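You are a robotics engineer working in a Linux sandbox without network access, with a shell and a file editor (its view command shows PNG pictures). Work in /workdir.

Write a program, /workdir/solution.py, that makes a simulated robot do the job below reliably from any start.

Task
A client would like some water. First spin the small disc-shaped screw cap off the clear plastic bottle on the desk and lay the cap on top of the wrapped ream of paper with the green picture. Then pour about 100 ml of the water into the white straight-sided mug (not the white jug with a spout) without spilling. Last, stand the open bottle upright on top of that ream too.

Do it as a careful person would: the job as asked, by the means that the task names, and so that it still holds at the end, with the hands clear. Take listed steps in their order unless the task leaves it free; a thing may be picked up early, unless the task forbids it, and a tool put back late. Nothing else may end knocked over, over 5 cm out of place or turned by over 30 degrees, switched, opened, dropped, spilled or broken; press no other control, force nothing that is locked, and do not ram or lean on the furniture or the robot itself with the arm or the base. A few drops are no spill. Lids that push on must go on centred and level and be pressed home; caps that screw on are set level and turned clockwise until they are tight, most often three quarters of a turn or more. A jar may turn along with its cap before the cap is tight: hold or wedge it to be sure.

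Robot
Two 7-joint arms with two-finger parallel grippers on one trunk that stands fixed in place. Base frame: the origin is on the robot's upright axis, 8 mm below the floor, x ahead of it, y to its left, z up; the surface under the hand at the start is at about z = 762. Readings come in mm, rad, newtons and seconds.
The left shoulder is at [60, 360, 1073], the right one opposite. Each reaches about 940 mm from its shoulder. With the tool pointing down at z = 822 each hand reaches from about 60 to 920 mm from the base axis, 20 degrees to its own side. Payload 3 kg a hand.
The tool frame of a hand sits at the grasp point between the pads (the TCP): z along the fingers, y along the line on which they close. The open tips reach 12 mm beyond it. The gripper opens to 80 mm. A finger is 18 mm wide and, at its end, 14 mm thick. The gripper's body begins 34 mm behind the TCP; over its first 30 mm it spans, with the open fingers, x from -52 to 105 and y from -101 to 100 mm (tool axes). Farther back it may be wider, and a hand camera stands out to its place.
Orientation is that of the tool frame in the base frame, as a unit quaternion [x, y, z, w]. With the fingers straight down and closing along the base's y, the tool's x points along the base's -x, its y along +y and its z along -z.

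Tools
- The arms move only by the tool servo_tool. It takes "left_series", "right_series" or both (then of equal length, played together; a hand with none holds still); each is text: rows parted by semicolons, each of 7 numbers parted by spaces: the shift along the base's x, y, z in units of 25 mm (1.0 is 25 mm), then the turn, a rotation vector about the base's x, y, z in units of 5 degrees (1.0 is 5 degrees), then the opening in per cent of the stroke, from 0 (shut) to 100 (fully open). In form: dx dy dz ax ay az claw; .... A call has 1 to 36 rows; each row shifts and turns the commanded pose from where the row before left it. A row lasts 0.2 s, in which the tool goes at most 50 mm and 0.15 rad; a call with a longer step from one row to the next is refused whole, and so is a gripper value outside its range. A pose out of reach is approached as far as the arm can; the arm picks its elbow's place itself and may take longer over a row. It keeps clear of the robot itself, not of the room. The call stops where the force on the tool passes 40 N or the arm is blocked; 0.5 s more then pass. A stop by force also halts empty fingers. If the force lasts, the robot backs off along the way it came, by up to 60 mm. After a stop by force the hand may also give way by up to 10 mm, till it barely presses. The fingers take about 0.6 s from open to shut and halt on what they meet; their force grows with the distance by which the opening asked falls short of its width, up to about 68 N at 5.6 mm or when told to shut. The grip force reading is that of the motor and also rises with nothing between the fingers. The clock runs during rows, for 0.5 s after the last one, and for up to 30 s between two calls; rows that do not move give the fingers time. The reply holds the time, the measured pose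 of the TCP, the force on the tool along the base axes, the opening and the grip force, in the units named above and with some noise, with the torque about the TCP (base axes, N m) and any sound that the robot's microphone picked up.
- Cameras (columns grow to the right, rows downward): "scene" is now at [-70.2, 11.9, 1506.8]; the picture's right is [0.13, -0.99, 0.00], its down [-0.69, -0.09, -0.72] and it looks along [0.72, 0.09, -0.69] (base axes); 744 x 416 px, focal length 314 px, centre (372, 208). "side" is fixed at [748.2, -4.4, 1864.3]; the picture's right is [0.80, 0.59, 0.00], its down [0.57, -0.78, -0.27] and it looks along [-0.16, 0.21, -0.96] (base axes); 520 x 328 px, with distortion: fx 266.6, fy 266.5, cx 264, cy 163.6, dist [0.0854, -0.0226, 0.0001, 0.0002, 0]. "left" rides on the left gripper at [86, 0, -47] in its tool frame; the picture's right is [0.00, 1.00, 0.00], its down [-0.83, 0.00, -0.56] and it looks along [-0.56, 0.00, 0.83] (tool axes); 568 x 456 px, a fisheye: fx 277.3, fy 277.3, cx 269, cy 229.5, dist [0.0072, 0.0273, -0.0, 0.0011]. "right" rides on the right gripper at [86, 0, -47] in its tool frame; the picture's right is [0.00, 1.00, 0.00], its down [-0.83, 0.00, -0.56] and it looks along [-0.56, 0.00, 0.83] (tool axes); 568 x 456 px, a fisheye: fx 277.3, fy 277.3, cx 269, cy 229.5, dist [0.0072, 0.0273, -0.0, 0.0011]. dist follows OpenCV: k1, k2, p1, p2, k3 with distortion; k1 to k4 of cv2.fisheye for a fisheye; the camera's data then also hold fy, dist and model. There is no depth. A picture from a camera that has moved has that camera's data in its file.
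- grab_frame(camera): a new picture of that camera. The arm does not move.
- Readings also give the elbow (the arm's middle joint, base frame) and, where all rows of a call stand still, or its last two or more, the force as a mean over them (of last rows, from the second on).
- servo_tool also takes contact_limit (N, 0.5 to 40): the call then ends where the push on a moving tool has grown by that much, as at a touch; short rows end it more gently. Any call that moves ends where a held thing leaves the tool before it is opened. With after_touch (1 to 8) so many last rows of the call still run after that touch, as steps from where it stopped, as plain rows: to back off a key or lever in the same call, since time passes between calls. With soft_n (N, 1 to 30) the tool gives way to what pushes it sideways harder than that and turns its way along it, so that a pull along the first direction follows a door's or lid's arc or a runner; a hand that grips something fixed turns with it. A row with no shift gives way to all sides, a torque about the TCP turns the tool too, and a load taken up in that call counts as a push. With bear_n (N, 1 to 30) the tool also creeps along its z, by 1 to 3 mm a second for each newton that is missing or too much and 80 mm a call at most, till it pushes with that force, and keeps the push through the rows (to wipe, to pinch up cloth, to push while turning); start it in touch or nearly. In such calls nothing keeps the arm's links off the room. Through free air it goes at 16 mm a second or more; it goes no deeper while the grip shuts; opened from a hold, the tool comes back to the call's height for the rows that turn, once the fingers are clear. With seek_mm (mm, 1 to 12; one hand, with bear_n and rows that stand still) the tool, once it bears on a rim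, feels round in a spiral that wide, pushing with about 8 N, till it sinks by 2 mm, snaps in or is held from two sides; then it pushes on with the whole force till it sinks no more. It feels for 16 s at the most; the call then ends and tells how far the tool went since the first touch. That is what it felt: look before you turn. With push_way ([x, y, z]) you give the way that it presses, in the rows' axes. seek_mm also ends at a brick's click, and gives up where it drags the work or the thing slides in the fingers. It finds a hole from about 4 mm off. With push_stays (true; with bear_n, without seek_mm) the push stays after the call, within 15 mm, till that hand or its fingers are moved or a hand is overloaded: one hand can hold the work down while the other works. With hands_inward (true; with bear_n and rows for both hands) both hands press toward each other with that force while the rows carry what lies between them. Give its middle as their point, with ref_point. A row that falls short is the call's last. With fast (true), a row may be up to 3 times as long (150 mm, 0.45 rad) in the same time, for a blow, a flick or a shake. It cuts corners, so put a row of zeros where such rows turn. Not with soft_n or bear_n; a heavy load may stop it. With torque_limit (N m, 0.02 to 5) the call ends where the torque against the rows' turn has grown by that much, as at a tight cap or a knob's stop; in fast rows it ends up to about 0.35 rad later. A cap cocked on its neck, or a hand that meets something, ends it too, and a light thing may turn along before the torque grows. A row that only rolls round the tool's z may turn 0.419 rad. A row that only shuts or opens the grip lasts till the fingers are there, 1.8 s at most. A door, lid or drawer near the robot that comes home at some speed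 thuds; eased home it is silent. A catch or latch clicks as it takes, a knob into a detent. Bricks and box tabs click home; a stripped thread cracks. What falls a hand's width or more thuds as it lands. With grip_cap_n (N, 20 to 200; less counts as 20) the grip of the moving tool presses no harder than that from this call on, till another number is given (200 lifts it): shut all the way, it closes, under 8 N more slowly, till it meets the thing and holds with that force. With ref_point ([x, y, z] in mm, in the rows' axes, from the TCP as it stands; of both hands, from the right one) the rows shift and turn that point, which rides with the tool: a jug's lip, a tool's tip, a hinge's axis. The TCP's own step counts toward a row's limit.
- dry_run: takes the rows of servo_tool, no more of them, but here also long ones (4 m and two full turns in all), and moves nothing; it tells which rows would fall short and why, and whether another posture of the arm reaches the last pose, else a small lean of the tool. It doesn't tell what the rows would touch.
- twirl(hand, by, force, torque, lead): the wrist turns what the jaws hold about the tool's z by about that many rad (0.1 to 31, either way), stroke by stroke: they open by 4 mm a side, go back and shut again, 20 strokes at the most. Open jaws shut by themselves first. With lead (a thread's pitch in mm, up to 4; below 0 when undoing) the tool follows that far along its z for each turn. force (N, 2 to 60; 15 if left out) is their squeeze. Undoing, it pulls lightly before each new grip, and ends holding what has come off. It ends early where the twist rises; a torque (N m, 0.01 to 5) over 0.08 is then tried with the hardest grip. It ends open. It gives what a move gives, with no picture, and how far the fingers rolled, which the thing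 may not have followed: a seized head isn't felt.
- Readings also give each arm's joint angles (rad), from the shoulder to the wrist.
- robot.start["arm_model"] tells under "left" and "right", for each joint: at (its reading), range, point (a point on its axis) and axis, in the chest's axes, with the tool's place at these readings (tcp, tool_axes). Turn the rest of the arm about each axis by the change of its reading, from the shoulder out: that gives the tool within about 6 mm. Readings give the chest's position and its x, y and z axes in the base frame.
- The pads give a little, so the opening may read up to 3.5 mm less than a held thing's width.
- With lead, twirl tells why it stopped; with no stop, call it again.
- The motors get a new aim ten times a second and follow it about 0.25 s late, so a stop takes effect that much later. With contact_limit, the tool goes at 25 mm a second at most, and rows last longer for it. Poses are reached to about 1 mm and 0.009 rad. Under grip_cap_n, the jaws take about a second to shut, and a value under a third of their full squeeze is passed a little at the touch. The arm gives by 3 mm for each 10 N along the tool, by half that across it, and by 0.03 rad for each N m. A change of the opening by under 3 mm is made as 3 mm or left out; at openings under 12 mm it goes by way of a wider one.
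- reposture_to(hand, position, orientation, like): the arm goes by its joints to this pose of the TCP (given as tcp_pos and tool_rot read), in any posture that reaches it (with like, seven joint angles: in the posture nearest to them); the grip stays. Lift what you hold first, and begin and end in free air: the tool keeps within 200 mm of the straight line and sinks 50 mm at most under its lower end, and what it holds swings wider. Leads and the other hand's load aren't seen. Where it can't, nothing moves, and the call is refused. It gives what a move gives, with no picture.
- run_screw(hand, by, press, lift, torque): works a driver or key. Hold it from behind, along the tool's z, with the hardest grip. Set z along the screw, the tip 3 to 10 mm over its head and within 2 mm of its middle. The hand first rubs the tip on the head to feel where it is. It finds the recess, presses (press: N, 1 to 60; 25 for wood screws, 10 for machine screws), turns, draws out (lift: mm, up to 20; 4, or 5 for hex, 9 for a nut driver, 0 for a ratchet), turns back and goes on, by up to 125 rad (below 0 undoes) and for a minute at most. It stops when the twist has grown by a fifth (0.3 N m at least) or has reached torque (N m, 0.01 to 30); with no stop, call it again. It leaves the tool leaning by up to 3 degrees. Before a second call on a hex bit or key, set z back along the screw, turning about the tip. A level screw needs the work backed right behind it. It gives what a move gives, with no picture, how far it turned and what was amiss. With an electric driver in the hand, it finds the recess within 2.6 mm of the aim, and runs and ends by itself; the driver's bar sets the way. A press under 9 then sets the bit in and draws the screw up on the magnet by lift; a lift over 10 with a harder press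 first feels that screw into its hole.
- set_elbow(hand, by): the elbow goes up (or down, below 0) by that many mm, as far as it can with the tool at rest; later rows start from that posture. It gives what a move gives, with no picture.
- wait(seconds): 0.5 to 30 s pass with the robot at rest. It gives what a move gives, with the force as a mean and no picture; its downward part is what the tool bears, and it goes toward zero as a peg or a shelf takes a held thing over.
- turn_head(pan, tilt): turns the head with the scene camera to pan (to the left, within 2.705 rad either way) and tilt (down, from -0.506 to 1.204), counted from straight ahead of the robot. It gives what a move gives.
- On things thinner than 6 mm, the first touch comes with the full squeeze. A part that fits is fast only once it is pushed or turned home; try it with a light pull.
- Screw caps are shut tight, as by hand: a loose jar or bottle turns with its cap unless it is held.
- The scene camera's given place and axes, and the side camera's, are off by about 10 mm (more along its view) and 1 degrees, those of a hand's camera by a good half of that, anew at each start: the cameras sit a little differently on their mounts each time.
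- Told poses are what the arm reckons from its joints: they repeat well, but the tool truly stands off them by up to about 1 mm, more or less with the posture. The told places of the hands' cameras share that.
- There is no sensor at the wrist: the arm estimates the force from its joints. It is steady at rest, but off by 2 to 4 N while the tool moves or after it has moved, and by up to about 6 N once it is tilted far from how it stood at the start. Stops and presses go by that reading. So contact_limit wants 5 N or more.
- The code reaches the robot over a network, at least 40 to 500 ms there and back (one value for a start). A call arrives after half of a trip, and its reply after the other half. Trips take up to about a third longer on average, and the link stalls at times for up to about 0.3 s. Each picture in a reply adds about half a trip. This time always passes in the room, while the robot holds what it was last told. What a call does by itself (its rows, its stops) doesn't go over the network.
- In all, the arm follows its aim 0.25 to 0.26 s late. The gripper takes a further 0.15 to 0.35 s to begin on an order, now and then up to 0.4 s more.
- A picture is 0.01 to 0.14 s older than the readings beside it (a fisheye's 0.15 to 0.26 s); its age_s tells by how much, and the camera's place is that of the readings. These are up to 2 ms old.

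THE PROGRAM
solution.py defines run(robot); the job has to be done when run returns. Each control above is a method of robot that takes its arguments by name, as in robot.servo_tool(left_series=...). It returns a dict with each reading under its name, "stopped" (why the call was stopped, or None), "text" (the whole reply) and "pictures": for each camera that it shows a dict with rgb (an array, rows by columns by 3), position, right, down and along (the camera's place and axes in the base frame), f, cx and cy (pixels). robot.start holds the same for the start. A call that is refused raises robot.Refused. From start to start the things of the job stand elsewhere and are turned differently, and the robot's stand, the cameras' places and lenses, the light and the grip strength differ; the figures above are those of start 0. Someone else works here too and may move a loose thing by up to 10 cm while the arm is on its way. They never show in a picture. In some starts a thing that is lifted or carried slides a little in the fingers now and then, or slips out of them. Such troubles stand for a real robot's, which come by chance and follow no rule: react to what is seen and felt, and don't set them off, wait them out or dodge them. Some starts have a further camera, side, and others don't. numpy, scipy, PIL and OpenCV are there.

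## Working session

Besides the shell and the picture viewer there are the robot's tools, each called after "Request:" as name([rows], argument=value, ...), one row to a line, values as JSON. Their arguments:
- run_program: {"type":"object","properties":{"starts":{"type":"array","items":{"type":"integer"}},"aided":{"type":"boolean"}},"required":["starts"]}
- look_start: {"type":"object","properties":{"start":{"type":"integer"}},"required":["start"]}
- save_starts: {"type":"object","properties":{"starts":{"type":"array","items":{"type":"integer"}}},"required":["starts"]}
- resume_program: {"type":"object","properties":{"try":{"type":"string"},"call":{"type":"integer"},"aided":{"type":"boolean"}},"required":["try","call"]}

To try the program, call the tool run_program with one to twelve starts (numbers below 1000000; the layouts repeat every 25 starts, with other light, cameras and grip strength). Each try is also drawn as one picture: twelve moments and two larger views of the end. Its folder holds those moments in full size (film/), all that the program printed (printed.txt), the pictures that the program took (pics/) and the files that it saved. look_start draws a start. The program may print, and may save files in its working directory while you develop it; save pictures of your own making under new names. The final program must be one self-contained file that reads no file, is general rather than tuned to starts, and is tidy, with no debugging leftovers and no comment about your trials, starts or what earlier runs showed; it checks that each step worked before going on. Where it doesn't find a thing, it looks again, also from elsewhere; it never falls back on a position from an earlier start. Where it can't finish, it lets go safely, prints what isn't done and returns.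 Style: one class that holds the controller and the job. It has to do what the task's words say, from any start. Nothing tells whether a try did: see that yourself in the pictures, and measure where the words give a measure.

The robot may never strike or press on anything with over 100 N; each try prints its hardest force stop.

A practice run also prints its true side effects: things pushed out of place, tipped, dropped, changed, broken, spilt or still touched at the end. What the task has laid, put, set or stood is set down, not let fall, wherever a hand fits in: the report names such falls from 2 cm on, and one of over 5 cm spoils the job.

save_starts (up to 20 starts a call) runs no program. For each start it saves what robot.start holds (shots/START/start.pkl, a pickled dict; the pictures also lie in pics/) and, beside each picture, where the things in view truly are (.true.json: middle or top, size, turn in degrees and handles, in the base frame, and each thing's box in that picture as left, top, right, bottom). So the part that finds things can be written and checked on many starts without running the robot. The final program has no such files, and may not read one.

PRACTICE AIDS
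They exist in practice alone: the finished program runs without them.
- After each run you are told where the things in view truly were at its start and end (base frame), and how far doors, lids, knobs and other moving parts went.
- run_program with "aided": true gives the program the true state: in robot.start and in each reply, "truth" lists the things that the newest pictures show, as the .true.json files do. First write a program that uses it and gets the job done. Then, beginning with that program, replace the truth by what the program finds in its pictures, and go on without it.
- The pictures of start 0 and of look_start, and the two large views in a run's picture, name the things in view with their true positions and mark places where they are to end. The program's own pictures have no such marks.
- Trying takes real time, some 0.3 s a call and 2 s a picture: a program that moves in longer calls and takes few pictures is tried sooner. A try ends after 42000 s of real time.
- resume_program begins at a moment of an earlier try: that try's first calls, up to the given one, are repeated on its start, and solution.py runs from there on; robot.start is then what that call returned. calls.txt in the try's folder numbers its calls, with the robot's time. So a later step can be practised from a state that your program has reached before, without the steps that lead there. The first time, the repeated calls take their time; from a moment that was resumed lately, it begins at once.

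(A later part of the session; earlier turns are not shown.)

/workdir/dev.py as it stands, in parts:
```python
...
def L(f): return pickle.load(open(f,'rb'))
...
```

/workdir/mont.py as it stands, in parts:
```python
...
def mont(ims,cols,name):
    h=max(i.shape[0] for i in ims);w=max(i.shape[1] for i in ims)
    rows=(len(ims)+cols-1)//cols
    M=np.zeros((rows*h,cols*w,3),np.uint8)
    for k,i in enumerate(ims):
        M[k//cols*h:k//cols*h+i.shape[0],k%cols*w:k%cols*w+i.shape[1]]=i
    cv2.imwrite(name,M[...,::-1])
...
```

```bash
cd /workdir && cut -c1-260 runs/011_start17/log.txt | sed -n 7,40p; cat runs/011_start17/printed.txt | tail -20; for s in 5 16 18 23; do grep -A1 "fingers rolled" runs/011_start$s/log.txt | cut -c1-200; done
```

```text
r t=31.7 rt=41 p=[ 540. -200.  945.] e=0.2 0.000 q=[ 0.19  0.42 -0.31  2.28  1.54  1.72  0.45] Fz=-1.9 w=80.0 b=[582.0, 437.0, 854.0],0 
l t=35.7 rt=45 p=[ 543.  431. 1052.] e=0.9 0.000 q=[-0.27 -0.16  0.12  2.3   0.02  1.   -0.02] Fz=-0.2 w=80.0 b=[582.0, 437.0, 854.0],0 
l t=37.9 rt=49 p=[582. 437. 992.] e=0.7 0.000 q=[-0.27  0.04  0.12  2.24 -0.01  0.86  0.  ] Fz=-1.0 w=80.0 b=[582.0, 437.0, 854.0],0 
l t=40.3 rt=53 p=[582. 438. 954.] e=0.6 0.000 q=[-0.27  0.1   0.12  2.27 -0.02  0.77  0.01] Fz=1.8 w=80.0 b=[582.0, 437.0, 854.0],0 
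grip left 44.6 30.4 39.8
l t=51.7 rt=78 p=[ 539.    0. 1083.] e=0.7 0.007 q=[ 0.07  0.17  0.61  1.86 -0.1   1.14  0.72] Fz=-2.7 w=30.4 b=[539.0, -1.0, 983.0],0 
r t=54.3 rt=95 p=[540. -70. 945.] e=0.4 0.000 q=[ 0.33  0.42 -0.15  2.26  1.77  1.53  0.47] Fz=-1.4 w=80.0 b=[539.0, 0.0, 983.0],0 
r t=57.3 rt=110 p=[540.  -3. 945.] e=0.4 0.004 q=[ 0.39  0.44 -0.07  2.21  1.88  1.44  0.47] Fz=-3.4 w=80.0 b=[539.0, 0.0, 983.0],0 
grip right 60.1 57.1 38.4
grip left 62.0 79.6 0.0
l t=64.0 rt=126 p=[ 520.    0. 1130.] e=0.5 0.003 q=[ 0.07  0.09  0.61  1.82 -0.06  1.25  0.7 ] Fz=0.4 w=79.6 b=[539.0, 0.0, 983.0],0 
l t=66.8 rt=133 p=[ 539.   -1. 1086.] e=0.4 0.003 q=[ 0.08  0.18  0.6   1.84 -0.11  1.16  0.72] Fz=0.9 w=79.6 b=[539.0, 0.0, 983.0],0 
grip left 70.6 30.4 40.0
['fingers rolled: -7.33', 'strokes: 3', 'stopped: it has come off its thread and is still held'] it has come off its thread and is still held 105.7
l t=108.0 rt=236 p=[ 539.   -1. 1136.] e=0.5 0.003 q=[ 0.28  0.13  0.38  1.75 -0.06  1.27  1.71] Fz=1.1 w=30.4 b=[539.0, -1.0, 983.0],0 
r t=113.3 rt=250 p=[ 450. -330.  944.] e=0.8 0.005 q=[-0.05  0.16 -0.43  2.7   1.55  1.65  0.28] Fz=-2.4 w=56.9 b=[450.0, -327.0, 983.0],1 
spots [823.567  45.375 807.   ] 825.847405392153 [780.131 118.95  807.   ] 759.4037255757095
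l t=118.3 rt=264 p=[ 723.  139. 1027.] e=0.8 0.007 q=[ 0.04  0.53  0.36  1.47 -0.2   1.18  0.12] Fz=0.3 w=30.4 b=[450.0, -327.0, 983.0],1 
l t=121.6 rt=274 p=[779. 119. 835.] e=0.8 0.004 q=[ 0.14  0.98  0.28  1.2  -0.28  1.    0.13] Fz=0.8 w=30.4 b=[450.0, -327.0, 983.0],1 
l t=124.3 rt=282 p=[780. 119. 821.] e=12.4 0.004 q=[ 0.14  1.    0.27  1.19 -0.28  0.99  0.13] Fz=-0.1 w=30.4 b=[450.0, -327.0, 982.0],1 stopped in row 10 (left hand): the force on the tool changed by as muc
grip left 125.9 56.4 0.2
l t=127.5 rt=288 p=[780. 118. 866.] e=0.7 0.006 q=[ 0.13  0.93  0.28  1.21 -0.26  1.03  0.12] Fz=1.3 w=56.4 b=[451.0, -327.0, 982.0],1 
l t=138.3 rt=312 p=[540. 119. 995.] e=1.0 0.003 q=[0.   0.27 0.08 2.32 1.63 1.51 0.55] Fz=1.2 w=80.0 b=[451.0, -327.0, 982.0],1 
r t=142.9 rt=323 p=[540.  -3. 944.] e=1.3 0.006 q=[0.32 0.45 0.   2.2  1.86 1.42 0.46] Fz=-1.8 w=56.9 b=[539.0, -1.0, 982.0],1 
l t=145.2 rt=329 p=[ 540.   60. 1015.] e=0.6 0.003 q=[0.08 0.25 0.14 2.3  1.73 1.42 0.59] Fz=2.7 w=80.0 b=[539.0, -1.0, 982.0],1 
l t=148.4 rt=336 p=[ 539.    1. 1002.] e=0.8 0.003 q=[0.14 0.32 0.2  2.24 1.82 1.33 0.56] Fz=1.8 w=80.0 b=[539.0, -1.0, 982.0],1 
grip left 151.4 54.0 39.0
grip right 153.9 80.0 0.0
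r t=156.3 rt=354 p=[540. -80. 944.] e=1.0 0.004 q=[ 0.26  0.41 -0.1   2.27  1.74  1.53  0.46] Fz=-2.6 w=80.0 b=[536.0, -1.0, 981.0],1 
r t=159.3 rt=360 p=[ 450. -330.  944.] e=0.5 0.007 q=[-0.09  0.16 -0.39  2.7   1.55  1.64  0.28] Fz=-0.8 w=80.0 b=[536.0, -1.0, 981.0],1 
  dry every row is in reach
l t=166.1 rt=375 p=[779. 411. 970.] e=1.2 0.002 q=[-0.05  0.62 -0.21  1.53  0.94  1.11  1.23] Fz=0.5 w=53.7 b=[774.0, 421.0, 957.0],50 
l t=168.9 rt=382 p=[786. 395. 915.] e=1.3 0.007 q=[ 0.09  0.7  -0.27  1.51  0.75  0.98  1.37] Fz=0.8 w=53.6 b=[780.0, 407.0, 905.0],63 
l t=171.3 rt=389 p=[779. 411. 970.] e=1.3 0.007 q=[-0.06  0.61 -0.19  1.54  0.94  1.1   1.22] Fz=1.6 w=53.6 b=[774.0, 421.0, 957.0],48 
['fingers rolled: -7.156', 'strokes: 3', 'stopped: it has come off its thread and is still held'] it has come off its thread and is still held 99.7
l t=101.9 rt=233 p=[ 542.    8. 1135.] e=0.8 0.000 q=[ 0.08  0.13  0.59  1.76 -0.08  1.27  1.57] Fz=-1.3 w=30.3 b=[540.0, 2.0, 981.0],2 
['fingers rolled: -7.33', 'strokes: 3', 'stopped: it has come off its thread and is still held'] it has come off its thread and is still held 96.5
l t=98.6 rt=216 p=[ 540.   -0. 1147.] e=1.0 0.003 q=[ 0.39  0.13  0.26  1.72 -0.03  1.3   1.71] Fz=-1.1 w=30.4 b=[540.0, 0.0, 994.0],0 
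['fingers rolled: -7.33', 'strokes: 3', 'stopped: it has come off its thread and is still held'] it has come off its thread and is still held 94.9
l t=97.1 rt=217 p=[ 540.   -1. 1144.] e=0.5 0.000 q=[ 0.48  0.12  0.18  1.73 -0.04  1.29  1.71] Fz=-2.1 w=30.5 b=[541.0, 0.0, 991.0],0 
['fingers rolled: -7.33', 'strokes: 3', 'stopped: it has come off its thread and is still held'] it has come off its thread and is still held 97.9
l t=100.3 rt=225 p=[ 541.    1. 1137.] e=0.1 0.000 q=[ 0.49  0.13  0.16  1.74 -0.02  1.28  1.69] Fz=-2.6 w=30.3 b=[541.0, 0.0, 984.0],0 
```

```bash
cd /workdir && nproc && free -g && python3 -c "
from dev import *
s=L('shots/0/start.pkl'); print(s['arm_model']['left']['range'], s['arm_model']['right']['range']); print(s.keys()); print({k:v for k,v in s['pictures']['left'].items() if k!='rgb'}); print(cv2.__version__)
import scipy; print(scipy.__version__, np.__version__)"
```

```text
2
               total        used        free      shared  buff/cache   available
Mem:               3           0           3           0           0           3
Swap:              0           0           0
[[-2.86234, 2.86234], [-1.72788, 1.72788], [-2.86234, 2.86234], [0.10472, 3.03687], [-2.86234, 2.86234], [-0.57596, 3.12414], [-3.64774, 2.07694]] [[-2.86234, 2.86234], [-1.72788, 1.72788], [-2.86234, 2.86234], [0.10472, 3.03687], [-2.86234, 2.86234], [-0.57596, 3.12414], [-3.64774, 2.07694]]
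dict_keys(['stopped', 'text', 'time', 'left_tcp_pos', 'left_tool_rot', 'left_contact_force', 'left_ft_torque', 'left_grip_width', 'left_finger_force', 'left_joint angles', 'left_elbow', 'right_tcp_pos', 'right_tool_rot', 'right_contact_force', 'right_ft_torque', 'right_grip_width', 'right_finger_force', 'right_joint angles', 'right_elbow', 'chest position', 'chest axes', 'head pan, tilt', 'pictures', 'arm_model'])
{'position': array([ 253.5,  412.9, 1237.5]), 'right': array([0.001, 1.   , 0.   ]), 'down': array([ 0.828, -0.001,  0.56 ]), 'along': array([ 0.56 , -0.   , -0.828]), 'f': 277.3, 'cx': 269.0, 'cy': 229.5, 'fy': 277.3, 'dist': array([ 0.007,  0.027, -0.   ,  0.001]), 'model': 'fisheye', 'age_s': 0.236}
4.12.0
1.16.1 2.3.5
```

```bash
cd /workdir && for s in 5 16 17 18 23; do echo == $s; grep -E "^grip" runs/011_start$s/log.txt | tr '\n' ';'; echo; done; for s in 0 1 2 3 4 5 9 10 11 12 13 14; do echo == $s; cat runs/007_start$s/printed.txt runs/007_start$s/log.txt 2>/dev/null| grep -E "^grip"  | cut -c1-40| tr '\n' ';'; echo; done; cat runs/011_start17/calls.txt | cut -c1-150 | sed -n 18,30p
```

```text
== 5
grip left 40.5 30.3 39.7;grip right 55.3 56.1 37.1;grip left 56.9 79.5 0.1;grip left 64.7 30.3 39.0;grip left 117.4 56.4 0.0;grip left 140.2 53.1 38.7;grip right 141.6 79.8 0.1;grip left 168.4 80.1 0.1;
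== 16
grip left 38.3 30.5 40.1;grip right 52.3 56.4 37.2;grip left 54.3 80.0 0.0;grip left 62.0 30.4 40.0;grip left 114.4 56.3 0.1;grip left 137.9 52.8 36.4;grip right 139.3 79.6 0.0;grip left 164.3 79.6 0.0;
== 17
grip left 44.6 30.4 39.8;grip right 60.1 57.1 38.4;grip left 62.0 79.6 0.0;grip left 70.6 30.4 40.0;grip left 125.9 56.4 0.2;grip left 151.4 54.0 39.0;grip right 153.9 80.0 0.0;grip left 184.9 79.6 0.1;
== 18
grip left 37.8 30.7 37.1;grip right 50.9 56.1 34.9;grip left 52.7 79.7 0.1;grip left 60.5 30.5 36.0;grip left 113.2 55.4 0.1;grip left 136.8 53.5 33.0;grip right 138.2 79.9 0.1;grip left 166.5 79.9 0.0;
== 23
grip left 39.8 30.6 40.4;grip right 53.0 55.8 35.3;grip left 55.0 79.5 0.1;grip left 63.1 30.6 39.9;grip left 118.0 56.4 0.0;grip left 143.2 52.5 35.3;grip right 144.7 80.1 0.1;grip left 172.9 79.8 0.1;
== 0
grip left 15.7 30.6 40.2 [[0.8, -0.74, 0;grip right 41.6 57.2 26.0 [[-1.01, -0.75;grip 15.7 [542.0, 417.0, 867.0] 0 -157.0;
== 1
grip left 15.3 30.6 36.4 [[0.34, 0.04, -;grip right 39.3 56.1 28.6 [[1.45, 0.02, ;grip 15.3 [646.0, 216.0, 851.0] 0 -133.0;
== 2
grip left 15.6 30.4 37.0 [[-0.46, -0.78,;grip right 39.6 56.4 34.3 [[-0.41, -1.17;grip 15.6 [708.0, 329.0, 855.0] 0 -129.0;
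== 3
grip left 16.4 30.6 38.7 [[-0.38, 0.94, ;grip right 41.1 57.0 36.2 [[-0.51, 0.48,;grip 16.4 [771.0, 196.0, 855.0] 0 -58.0 ;
== 4
grip left 17.7 30.6 37.9 [[-1.09, 1.81, ;grip right 44.9 55.0 63.4 [[-0.77, 0.13,;grip 17.7 [671.0, 381.0, 855.0] 0 -126.0;
== 5
grip left 14.3 30.6 40.0 [[-1.07, 0.52, ;grip right 38.9 55.2 67.6 [[-2.89, -2.34;grip 14.3 [489.0, 487.0, 850.0] 0 -114.0;
== 9
grip left 15.0 30.7 39.8 [[1.26, -0.48, ;grip right 39.8 57.0 36.1 [[0.84, 0.1, 0;grip 15.0 [668.0, 415.0, 862.0] 0 -123.0;
== 10
grip left 16.5 30.4 38.7 [[0.57, -0.12, ;grip right 42.2 55.2 65.6 [[1.64, 2.11, ;grip 16.5 [630.0, 402.0, 853.0] 0 -125.0;
== 11
grip left 16.3 30.7 39.8 [[2.18, 0.27, 1;grip right 41.2 55.1 67.7 [[1.11, 1.13, ;grip 16.3 [515.0, 277.0, 851.0] 0 -92.0 ;
== 12
grip left 15.3 30.7 34.6 [[-1.07, 0.11, ;grip right 39.5 55.9 26.6 [[-1.58, 0.24,;grip 15.3 [633.0, 296.0, 863.0] 0 -135.0;
== 13
grip left 15.1 30.6 39.9 [[0.15, 0.33, 0;grip right 39.4 57.0 25.4 [[-1.36, 0.22,;grip 15.1 [648.0, 223.0, 864.0] 0 -134.0;
== 14
grip left 16.4 30.5 39.9 [[-0.18, 0.66, ;grip right 40.8 56.6 36.6 [[-0.48, 0.02,;grip 16.4 [664.0, 358.0, 860.0] 0 -123.0;
18 40.7 s grab_frame
19 44.6 s servo_tool
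20 51.7 s servo_tool
21 52.0 s grab_frame
22 54.3 s servo_tool
23 57.3 s servo_tool
24 60.1 s servo_tool
25 62.0 s servo_tool
26 64.0 s servo_tool
27 64.3 s grab_frame
28 66.8 s servo_tool
29 70.6 s servo_tool
30 105.7 s twirl
```

View /workdir/runs/011_start17/film.png

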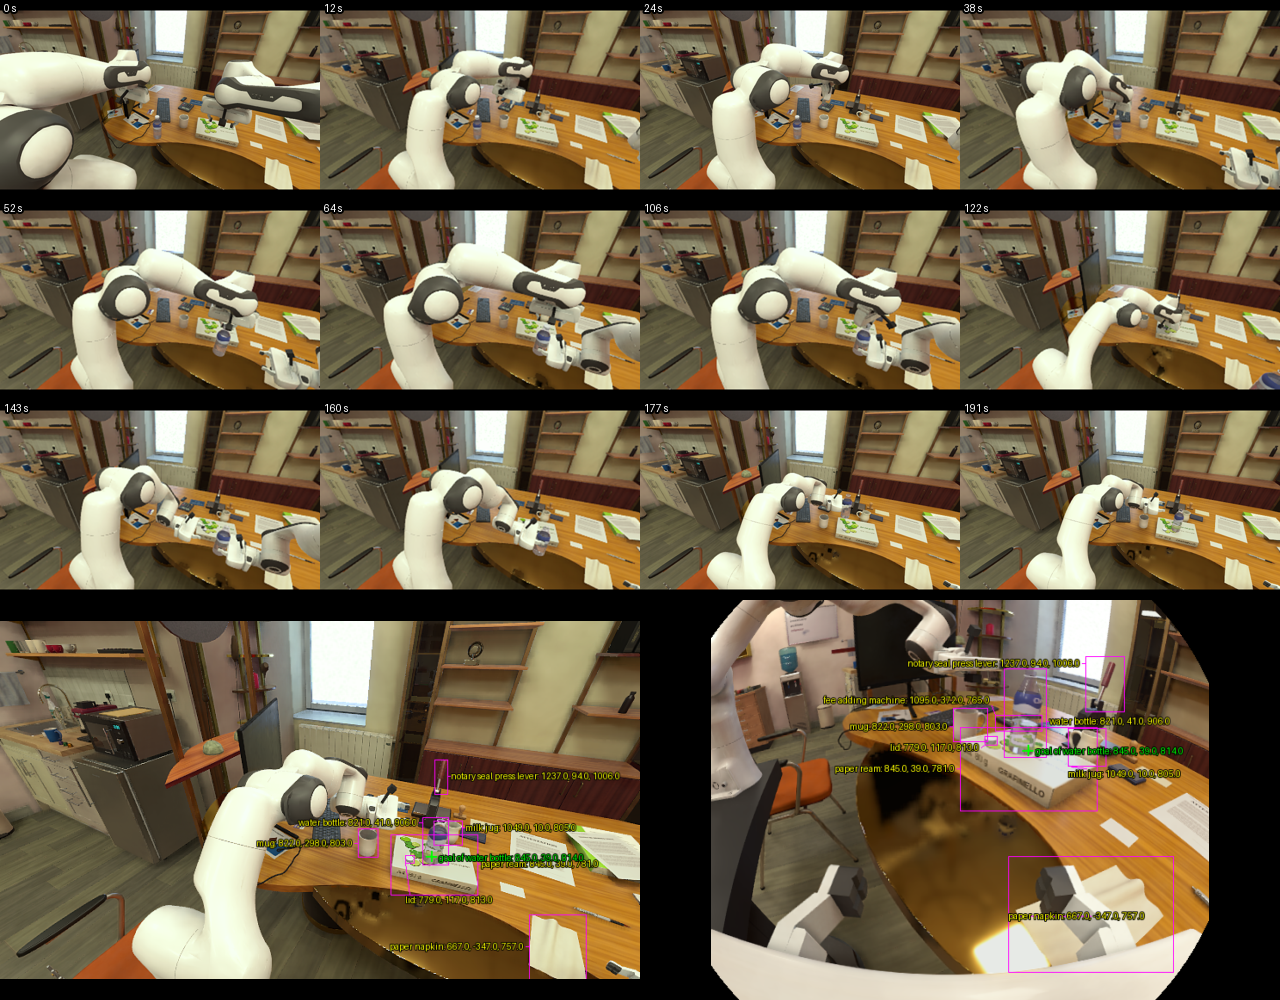

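```bash
cd /workdir && python3 -c "
from dev import *
import glob
for f in sorted(glob.glob('runs/011_start17/f0*.pkl')):
    d=L(f); print(f[-22:], d['truth']['water bottle'], d['state']['left_finger_force'], d['state']['right_finger_force'])
d=L('runs/011_start17/f016_left_inhand.pkl'); print(d['state']['text'])
"; cut -c1-200 runs/011_start17/log.txt | tail -8; ls runs/007_start4; cut -c1-250 runs/007_start4/printed.txt | tail -30
```

```text
7/f001_left_survey.pkl {'name': 'water bottle', 'centre': [582.0, 437.0, 854.0], 'size': [66.0, 66.0, 198.0], 'yaw': 34.0, 'tilt': 0, 'foot_top_z': [755.0, 953.0]} 0.1 0.1
7/f002_left_survey.pkl {'name': 'water bottle', 'centre': [582.0, 437.0, 854.0], 'size': [66.0, 66.0, 198.0], 'yaw': 34.0, 'tilt': 0, 'foot_top_z': [755.0, 953.0]} 0.1 0.1
7/f003_left_survey.pkl {'name': 'water bottle', 'centre': [582.0, 437.0, 854.0], 'size': [66.0, 66.0, 198.0], 'yaw': 34.0, 'tilt': 0, 'foot_top_z': [755.0, 953.0]} 0.1 0.0
7/f004_left_survey.pkl {'name': 'water bottle', 'centre': [582.0, 437.0, 854.0], 'size': [66.0, 66.0, 198.0], 'yaw': 34.0, 'tilt': 0, 'foot_top_z': [755.0, 953.0]} 0.0 0.2
/f005_scene_survey.pkl {'name': 'water bottle', 'centre': [582.0, 437.0, 854.0], 'size': [66.0, 66.0, 198.0], 'yaw': 34.0, 'tilt': 0, 'foot_top_z': [755.0, 953.0]} 0.0 0.2
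t17/f006_left_bot1.pkl {'name': 'water bottle', 'centre': [582.0, 437.0, 854.0], 'size': [66.0, 66.0, 198.0], 'yaw': 34.0, 'tilt': 0, 'foot_top_z': [755.0, 953.0]} 0.0 0.1
t17/f007_left_bot2.pkl {'name': 'water bottle', 'centre': [582.0, 437.0, 854.0], 'size': [66.0, 66.0, 198.0], 'yaw': 34.0, 'tilt': 0, 'foot_top_z': [755.0, 953.0]} 0.0 0.0
t17/f008_left_bot3.pkl {'name': 'water bottle', 'centre': [582.0, 437.0, 854.0], 'size': [66.0, 66.0, 198.0], 'yaw': 34.0, 'tilt': 0, 'foot_top_z': [755.0, 953.0]} 0.1 0.0
t17/f009_left_hang.pkl {'name': 'water bottle', 'centre': [539.0, -1.0, 983.0], 'size': [66.0, 66.0, 198.0], 'yaw': 25.0, 'tilt': 0, 'foot_top_z': [883.0, 1082.0]} 39.5 0.0
17/f010_left_capst.pkl {'name': 'water bottle', 'centre': [539.0, 0.0, 983.0], 'size': [66.0, 66.0, 198.0], 'yaw': 25.0, 'tilt': 0, 'foot_top_z': [884.0, 1082.0]} 0.1 38.0
7/f011_left_capoff.pkl {'name': 'water bottle', 'centre': [539.0, -1.0, 983.0], 'size': [66.0, 66.0, 198.0], 'yaw': 26.0, 'tilt': 0, 'foot_top_z': [884.0, 1082.0]} 39.8 37.4
t17/f012_left_ream.pkl {'name': 'water bottle', 'centre': [450.0, -327.0, 983.0], 'size': [66.0, 66.0, 198.0], 'yaw': 0.0, 'tilt': 1, 'foot_top_z': [883.0, 1082.0]} 40.3 37.2
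/f013_left_caplaid.pkl {'name': 'water bottle', 'centre': [450.0, -327.0, 982.0], 'size': [66.0, 66.0, 198.0], 'yaw': 0.0, 'tilt': 1, 'foot_top_z': [883.0, 1082.0]} 0.0 36.9
17/f014_left_side1.pkl {'name': 'water bottle', 'centre': [539.0, -1.0, 982.0], 'size': [66.0, 66.0, 198.0], 'yaw': 26.0, 'tilt': 1, 'foot_top_z': [883.0, 1082.0]} 0.2 37.4
17/f015_left_side2.pkl {'name': 'water bottle', 'centre': [539.0, -1.0, 982.0], 'size': [66.0, 66.0, 198.0], 'yaw': 26.0, 'tilt': 1, 'foot_top_z': [883.0, 1082.0]} 0.1 37.1
7/f016_left_inhand.pkl {'name': 'water bottle', 'centre': [536.0, -1.0, 981.0], 'size': [66.0, 66.0, 198.0], 'yaw': 26.0, 'tilt': 1, 'foot_top_z': [882.0, 1081.0]} 37.7 0.1
t17/f017_left_mug1.pkl {'name': 'water bottle', 'centre': [774.0, 421.0, 957.0], 'size': [66.0, 66.0, 198.0], 'yaw': 37.0, 'tilt': 50, 'foot_top_z': [860.0, 1054.0]} 37.1 0.0
t17/f018_left_mug2.pkl {'name': 'water bottle', 'centre': [780.0, 407.0, 905.0], 'size': [66.0, 66.0, 198.0], 'yaw': 32.0, 'tilt': 63, 'foot_top_z': [821.0, 990.0]} 37.2 0.0
17/f019_left_ream2.pkl {'name': 'water bottle', 'centre': [798.0, 141.0, 1016.0], 'size': [66.0, 66.0, 198.0], 'yaw': 39.0, 'tilt': 2, 'foot_top_z': [915.0, 1116.0]} 36.5 0.1
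7/f020_scene_ream2.pkl {'name': 'water bottle', 'centre': [798.0, 141.0, 1016.0], 'size': [66.0, 66.0, 198.0], 'yaw': 39.0, 'tilt': 2, 'foot_top_z': [916.0, 1116.0]} 36.5 0.1
17/f021_left_stood.pkl {'name': 'water bottle', 'centre': [821.0, 41.0, 906.0], 'size': [66.0, 66.0, 198.0], 'yaw': 38.0, 'tilt': 0, 'foot_top_z': [807.0, 1005.0]} 0.0 0.1
rt17/f022_left_end.pkl {'name': 'water bottle', 'centre': [821.0, 41.0, 906.0], 'size': [66.0, 66.0, 198.0], 'yaw': 38.0, 'tilt': 0, 'foot_top_z': [807.0, 1005.0]} 0.1 0.0
taken
l t=171.3 rt=389 p=[779. 411. 970.] e=1.3 0.007 q=[-0.06  0.61 -0.19  1.54  0.94  1.1   1.22] Fz=1.6 w=53.6 b=[774.0, 421.0, 957.0],48 
  dry every row is in reach
l t=176.3 rt=399 p=[ 800.  146. 1036.] e=1.1 0.004 q=[-0.1   0.73  0.19  1.49  1.63  1.28  0.91] Fz=-0.8 w=53.6 b=[798.0, 141.0, 1016.0],2 
l t=180.7 rt=410 p=[823.  48. 937.] e=0.8 0.005 q=[0.06 1.03 0.21 1.22 1.69 1.16 0.85] Fz=-0.1 w=53.6 b=[820.0, 43.0, 917.0],2 
l t=183.3 rt=415 p=[823.  48. 927.] e=10.6 0.004 q=[0.06 1.05 0.21 1.21 1.68 1.16 0.84] Fz=1.4 w=53.6 b=[821.0, 43.0, 907.0],2 stopped in row 9 (left hand): the force on the tool changed by as much
grip left 184.9 79.6 0.1
l t=187.7 rt=422 p=[805. 126. 927.] e=0.4 0.000 q=[-0.06  0.95  0.2   1.38  1.65  1.26  0.78] Fz=2.2 w=79.6 b=[821.0, 41.0, 906.0],0 
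l t=189.9 rt=426 p=[ 795.  165. 1007.] e=1.5 0.003 q=[-0.13  0.76  0.19  1.51  1.62  1.31  0.86] Fz=1.4 w=79.6 b=[821.0, 41.0, 906.0],0 
calls.txt
f001_left_.pkl
f002_left_.pkl
f003_right_.pkl
f004_right_.pkl
film
film.png
log.txt
pics
printed.txt
solution.py
```

```bash
cd /workdir && cp solution.py skel.py && sed -n 30,52p runs/011_start17/calls.txt && cat > solution.py <<'E'
def run(robot):
    print(robot.start['left_grip_width'],robot.start['right_grip_width'],robot.start['left_tcp_pos'])
E
```

```text
30 105.7 s twirl
31 108.0 s servo_tool
32 108.5 s grab_frame
33 113.3 s servo_tool
34 118.3 s servo_tool
35 118.6 s grab_frame
36 121.6 s servo_tool
37 124.3 s servo_tool
38 125.9 s servo_tool
39 127.5 s servo_tool
40 127.8 s grab_frame
41 136.0 s servo_tool
42 138.3 s servo_tool
43 142.9 s servo_tool
44 143.2 s grab_frame
45 145.2 s servo_tool
46 145.4 s grab_frame
47 148.4 s servo_tool
48 151.4 s servo_tool
49 153.9 s servo_tool
50 156.3 s servo_tool
51 159.3 s servo_tool
52 159.7 s grab_frame
```

Request:
resume_program(try="011_start17", call=47, aided=true)

```text
start 17: the program ran to its end; ended at 149 s after 0 calls; force stops 0; side effects: water bottle is still touched; picture: runs/012_start17/film.png
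truly, at the start (base frame, mm): water bottle middle [582.0, 437.0, 854.0], turned 34.0 degrees; paper ream middle [845.0, 39.0, 781.0], turned -80.0 degrees; mug middle [822.0, 298.0, 803.0], turned -9.0 degrees; lid middle [582.0, 437.0, 951.0], turned 34.0 degrees; computer monitor power key middle [551.0, 668.0, 905.0], slid to -0.0 (shut 0.0, open 2.0)
truly, at the end (base frame, mm): water bottle middle [539.0, -1.0, 982.0], turned 26.0 degrees; paper ream middle [845.0, 39.0, 781.0], turned -80.0 degrees; mug middle [822.0, 298.0, 803.0], turned -9.0 degrees; lid middle [779.0, 117.0, 813.0], turned -70.0 degrees; paper napkin middle [667.0, -347.0, 757.0], its own corners [[574.0, -273.0, 750.0], [563.0, -399.0, 752.0], [762.0, -416.0, 755.0], [772.0, -301.0, 757.0]], 97% lying open; paper slip middle [863.0, -251.0, 755.0], its own corners [[837.0, -215.0, 755.0], [840.0, -290.0, 755.0], [890.0, -288.0, 755.0], [887.0, -213.0, 755.0]], 100% lying open
truly, parts that move: computer monitor power key slides from 0 (shut) to 2 (open) mm: -0 at the start, -0 to -0 on the way, -0 at the end
80.0 56.9 [538.7, 1.4, 1001.7]
```

```bash
cd /workdir && cat > solution.py <<'E'
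def run(robot):
    def g(h,c,f,n=5):
        o=robot.servo_tool(**{h+'_series':';'.join([f'0 0 0 0 0 0 {c}']*n)},grip_cap_n=f); print(h,f,[o[k] for k in('left_grip_width','left_finger_force','right_grip_width','right_finger_force','left_contact_force','right_contact_force')])
    g('left',0,40)
E
```

```text
(no output)
```

Request:
resume_program(try="011_start17", call=47)

```text
start 17: the program ran to its end; ended at 152 s after 1 calls; force stops 0; side effects: water bottle broken; water bottle is still touched; picture: runs/013_start17/film.png
truly, at the start (base frame, mm): water bottle middle [582.0, 437.0, 854.0], turned 34.0 degrees; paper ream middle [845.0, 39.0, 781.0], turned -80.0 degrees; mug middle [822.0, 298.0, 803.0], turned -9.0 degrees; lid middle [582.0, 437.0, 951.0], turned 34.0 degrees; computer monitor power key middle [551.0, 668.0, 905.0], slid to -0.0 (shut 0.0, open 2.0)
truly, at the end (base frame, mm): water bottle middle [538.0, 0.0, 982.0], turned 26.0 degrees; paper ream middle [845.0, 39.0, 781.0], turned -80.0 degrees; mug middle [822.0, 298.0, 803.0], turned -9.0 degrees; lid middle [779.0, 117.0, 813.0], turned -70.0 degrees; paper napkin middle [667.0, -347.0, 757.0], its own corners [[574.0, -273.0, 750.0], [563.0, -399.0, 752.0], [762.0, -416.0, 755.0], [772.0, -301.0, 757.0]], 97% lying open; paper slip middle [863.0, -251.0, 755.0], its own corners [[837.0, -215.0, 755.0], [840.0, -290.0, 755.0], [890.0, -288.0, 755.0], [887.0, -213.0, 755.0]], 100% lying open
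truly, parts that move: computer monitor power key slides from 0 (shut) to 2 (open) mm: -0 at the start, -0 to -0 on the way, -0 at the end
left 40 [54.0, 38.8, 53.7, 35.3, [4.4, -1.7, 1.7], [-6.8, -2.6, -4.2]]
```

```bash
cd /workdir && cat > solution.py <<'E'
def run(robot):
    def g(h,c,f,n=5):
        o=robot.servo_tool(**{h+'_series':';'.join([f'0 0 0 0 0 0 {c}']*n)},grip_cap_n=f); print(h,f,o['time'],[o[k] for k in('left_grip_width','left_finger_force','right_grip_width','right_finger_force','left_contact_force','right_contact_force')])
    g('right',0,20,2)
    g('left',0,20)
    g('right',100,20,2)
    g('left',0,30,2)
    g('left',0,40,2)
    g('left',0,45,2)
    g('left',0,50,2)
E
```

```text
(no output)
```

Request:
resume_program(try="011_start17", call=47)

```text
start 17: the program ran to its end; ended at 161 s after 7 calls; force stops 0; side effects: water bottle is still touched; picture: runs/014_start17/film.png
truly, at the start (base frame, mm): water bottle middle [582.0, 437.0, 854.0], turned 34.0 degrees; paper ream middle [845.0, 39.0, 781.0], turned -80.0 degrees; mug middle [822.0, 298.0, 803.0], turned -9.0 degrees; lid middle [582.0, 437.0, 951.0], turned 34.0 degrees; computer monitor power key middle [551.0, 668.0, 905.0], slid to -0.0 (shut 0.0, open 2.0)
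truly, at the end (base frame, mm): water bottle middle [537.0, -1.0, 982.0], turned 26.0 degrees; paper ream middle [845.0, 39.0, 781.0], turned -80.0 degrees; mug middle [822.0, 298.0, 803.0], turned -9.0 degrees; lid middle [779.0, 117.0, 813.0], turned -70.0 degrees; paper napkin middle [667.0, -347.0, 757.0], its own corners [[574.0, -273.0, 750.0], [563.0, -399.0, 752.0], [762.0, -416.0, 755.0], [772.0, -301.0, 757.0]], 97% lying open; paper slip middle [863.0, -251.0, 755.0], its own corners [[837.0, -215.0, 755.0], [840.0, -290.0, 755.0], [890.0, -288.0, 755.0], [887.0, -213.0, 755.0]], 100% lying open
truly, parts that move: computer monitor power key slides from 0 (shut) to 2 (open) mm: -0 at the start, -0 to -0 on the way, -0 at the end
right 20 150.1 [80.0, 0.0, 58.2, 24.2, [-0.6, -0.4, 1.7], [-2.5, -2.2, -2.1]]
left 20 153.5 [58.6, 15.8, 58.2, 23.2, [3.4, -1.0, 2.4], [-5.5, -4.3, -3.6]]
right 20 155.1 [59.1, 19.0, 80.0, 0.1, [0.0, -1.4, 2.1], [-2.3, -3.1, -3.4]]
left 30 156.8 [58.4, 25.3, 80.0, 0.0, [0.4, -0.8, 2.6], [-2.3, -3.2, -3.4]]
left 40 158.5 [56.9, 37.0, 80.0, 0.1, [0.1, -1.7, 2.2], [-2.3, -3.2, -3.4]]
left 45 159.7 [56.9, 37.0, 80.0, 0.1, [0.0, -1.8, 2.1], [-2.3, -3.2, -3.5]]
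left 50 160.9 [56.9, 37.1, 80.0, 0.1, [-0.1, -1.9, 2.1], [-2.3, -3.1, -3.4]]
```

```bash
cd /workdir && cat mont.py mp.py; python3 mp.py 4 0.8 runs/011_start17/f00[1-4]*.pkl runs/011_start108/f00[1-4]*.pkl runs/011_start5/f00[1-4]*.pkl; python3 -c "
from dev import *
np.set_printoptions(precision=8)
d=L('runs/011_start17/f002_left_survey.pkl'); print({k:v for k,v in d['pic'].items() if k!='rgb'}, d['state']['left_tool_rot'], d['state']['left_tcp_pos'])"
```

```text
import pickle,sys,cv2,numpy as np
def mont(ims,cols,name):
    h=max(i.shape[0] for i in ims);w=max(i.shape[1] for i in ims)
    rows=(len(ims)+cols-1)//cols
    M=np.zeros((rows*h,cols*w,3),np.uint8)
    for k,i in enumerate(ims):
        M[k//cols*h:k//cols*h+i.shape[0],k%cols*w:k%cols*w+i.shape[1]]=i
    cv2.imwrite(name,M[...,::-1])
if __name__=='__main__':
    cam=sys.argv[1];cols=int(sys.argv[2]);name=sys.argv[3]
    ims=[]
    for s in sys.argv[4:]:
        d=pickle.load(open(f'shots/{s}/start.pkl','rb'))
        if cam not in d['pictures']: continue
        i=d['pictures'][cam]['rgb'].copy()
        cv2.putText(i,s,(5,25),0,0.9,(255,0,0),2); ims.append(i)
    mont(ims,cols,name)
import sys,cv2,glob,os
from mont import mont
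# usage: mp.py cols scale files...
cols=int(sys.argv[1]);sc=float(sys.argv[2]);ims=[]
for f in sys.argv[3:]:
    i=cv2.imread(f)[...,::-1]; i=cv2.resize(i,None,fx=sc,fy=sc,interpolation=cv2.INTER_AREA if sc<1 else cv2.INTER_CUBIC)
    cv2.putText(i,os.path.basename(f)[:-4],(5,18),0,0.55,(255,0,0),2); ims.append(i)
mont(ims,cols,'v/a.png')
{'position': array([ 566.8,  270.2, 1181.4]), 'right': array([ 0.1715,  0.9852, -0.0027]), 'down': array([ 0.9795, -0.1702,  0.1079]), 'along': array([ 0.1058, -0.0211, -0.9941]), 'f': 277.3, 'cx': 269.0, 'cy': 229.5, 'fy': 277.3, 'dist': array([ 0.0072,  0.0273, -0.    ,  0.0011]), 'model': 'fisheye', 'age_s': 0.248} [0.083, 0.967, 0.019, -0.241] [619.5, 260.6, 1099.6]Traceback (most recent call last):
  File "/workdir/mp.py", line 6, in <module>
    i=cv2.imread(f)[...,::-1]; i=cv2.resize(i,None,fx=sc,fy=sc,interpolation=cv2.INTER_AREA if sc<1 else cv2.INTER_CUBIC)
      ~~~~~~~~~~~~~^^^^^^^^^^
TypeError: 'NoneType' object is not subscriptable
```

View /workdir/v/a.png

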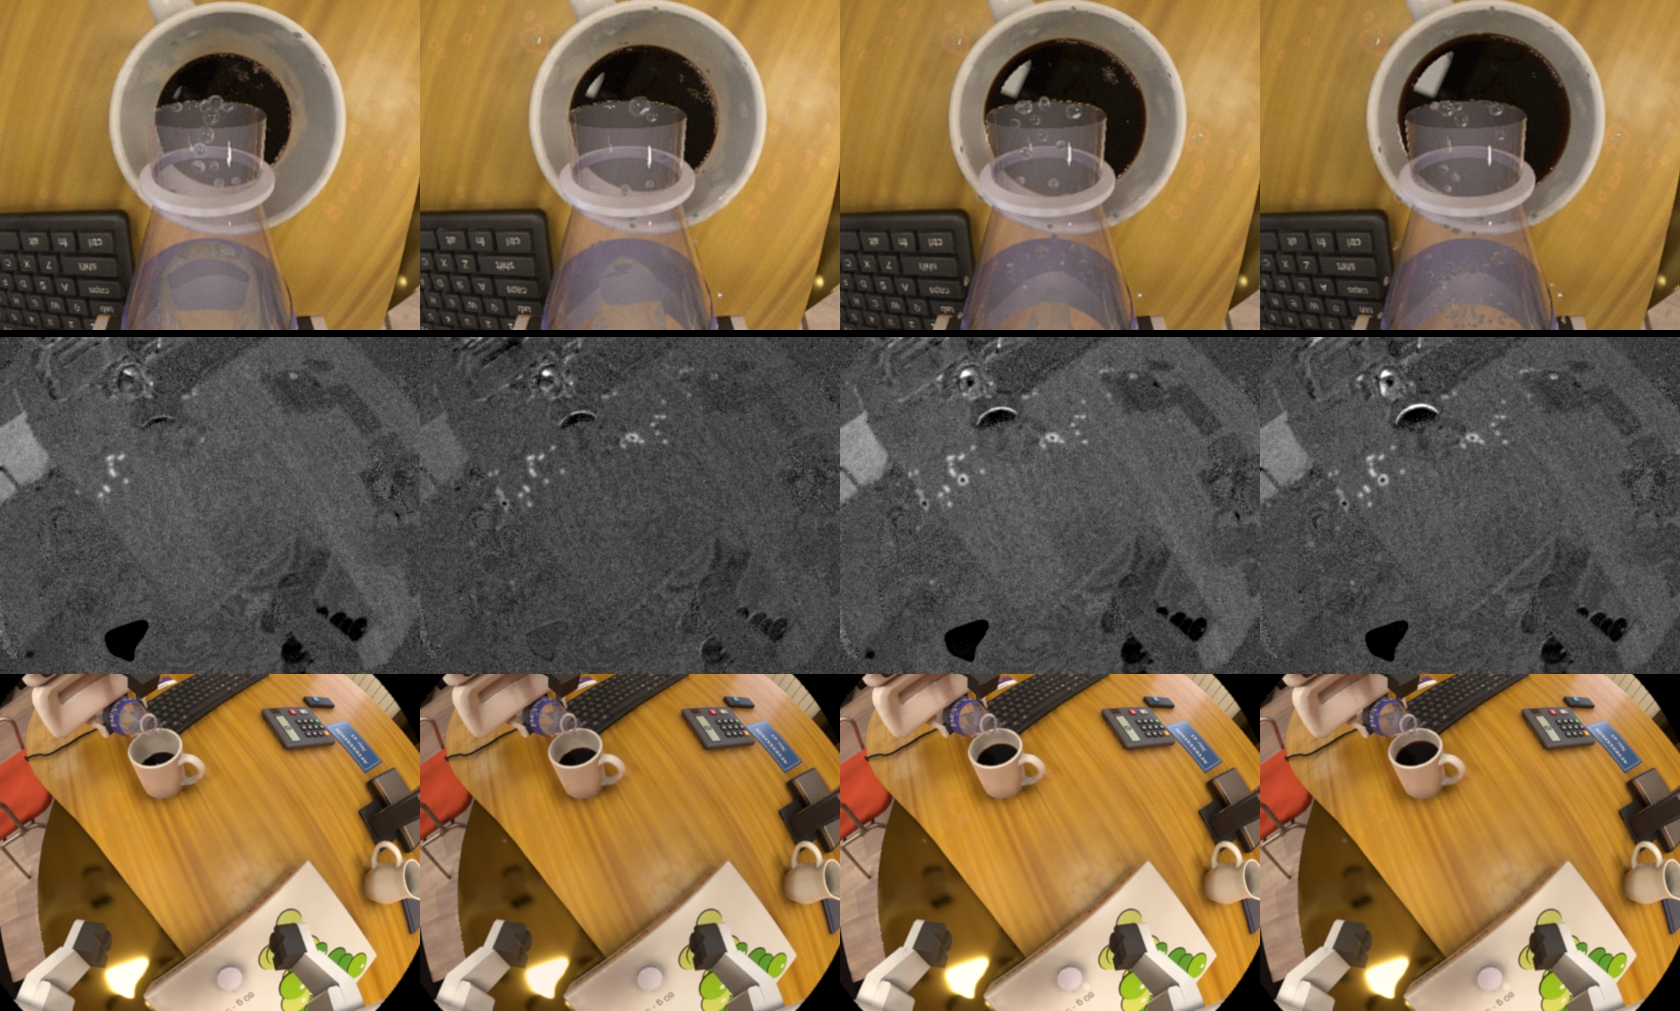

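```bash
cd /workdir && cat > mp.py <<'E'
import sys,cv2,glob,os,pickle
from mont import mont
# usage: mp.py cols scale files...
cols=int(sys.argv[1]);sc=float(sys.argv[2]);ims=[]
for f in sys.argv[3:]:
    i=pickle.load(open(f,'rb'))['pic']['rgb'] if f.endswith('pkl') else cv2.imread(f)[...,::-1]
    i=cv2.resize(i,None,fx=sc,fy=sc,interpolation=cv2.INTER_AREA if sc<1 else cv2.INTER_CUBIC)
    cv2.putText(i,f.split('start')[-1][:-4],(5,18),0,0.55,(255,0,0),2); ims.append(i)
mont(ims,cols,'v/a.png')
E
python3 mp.py 4 0.8 runs/011_start17/f00[1-4]*.pkl runs/011_start108/f00[1-4]*.pkl runs/011_start5/f00[1-4]*.pkl
```

```text
(no output)
```

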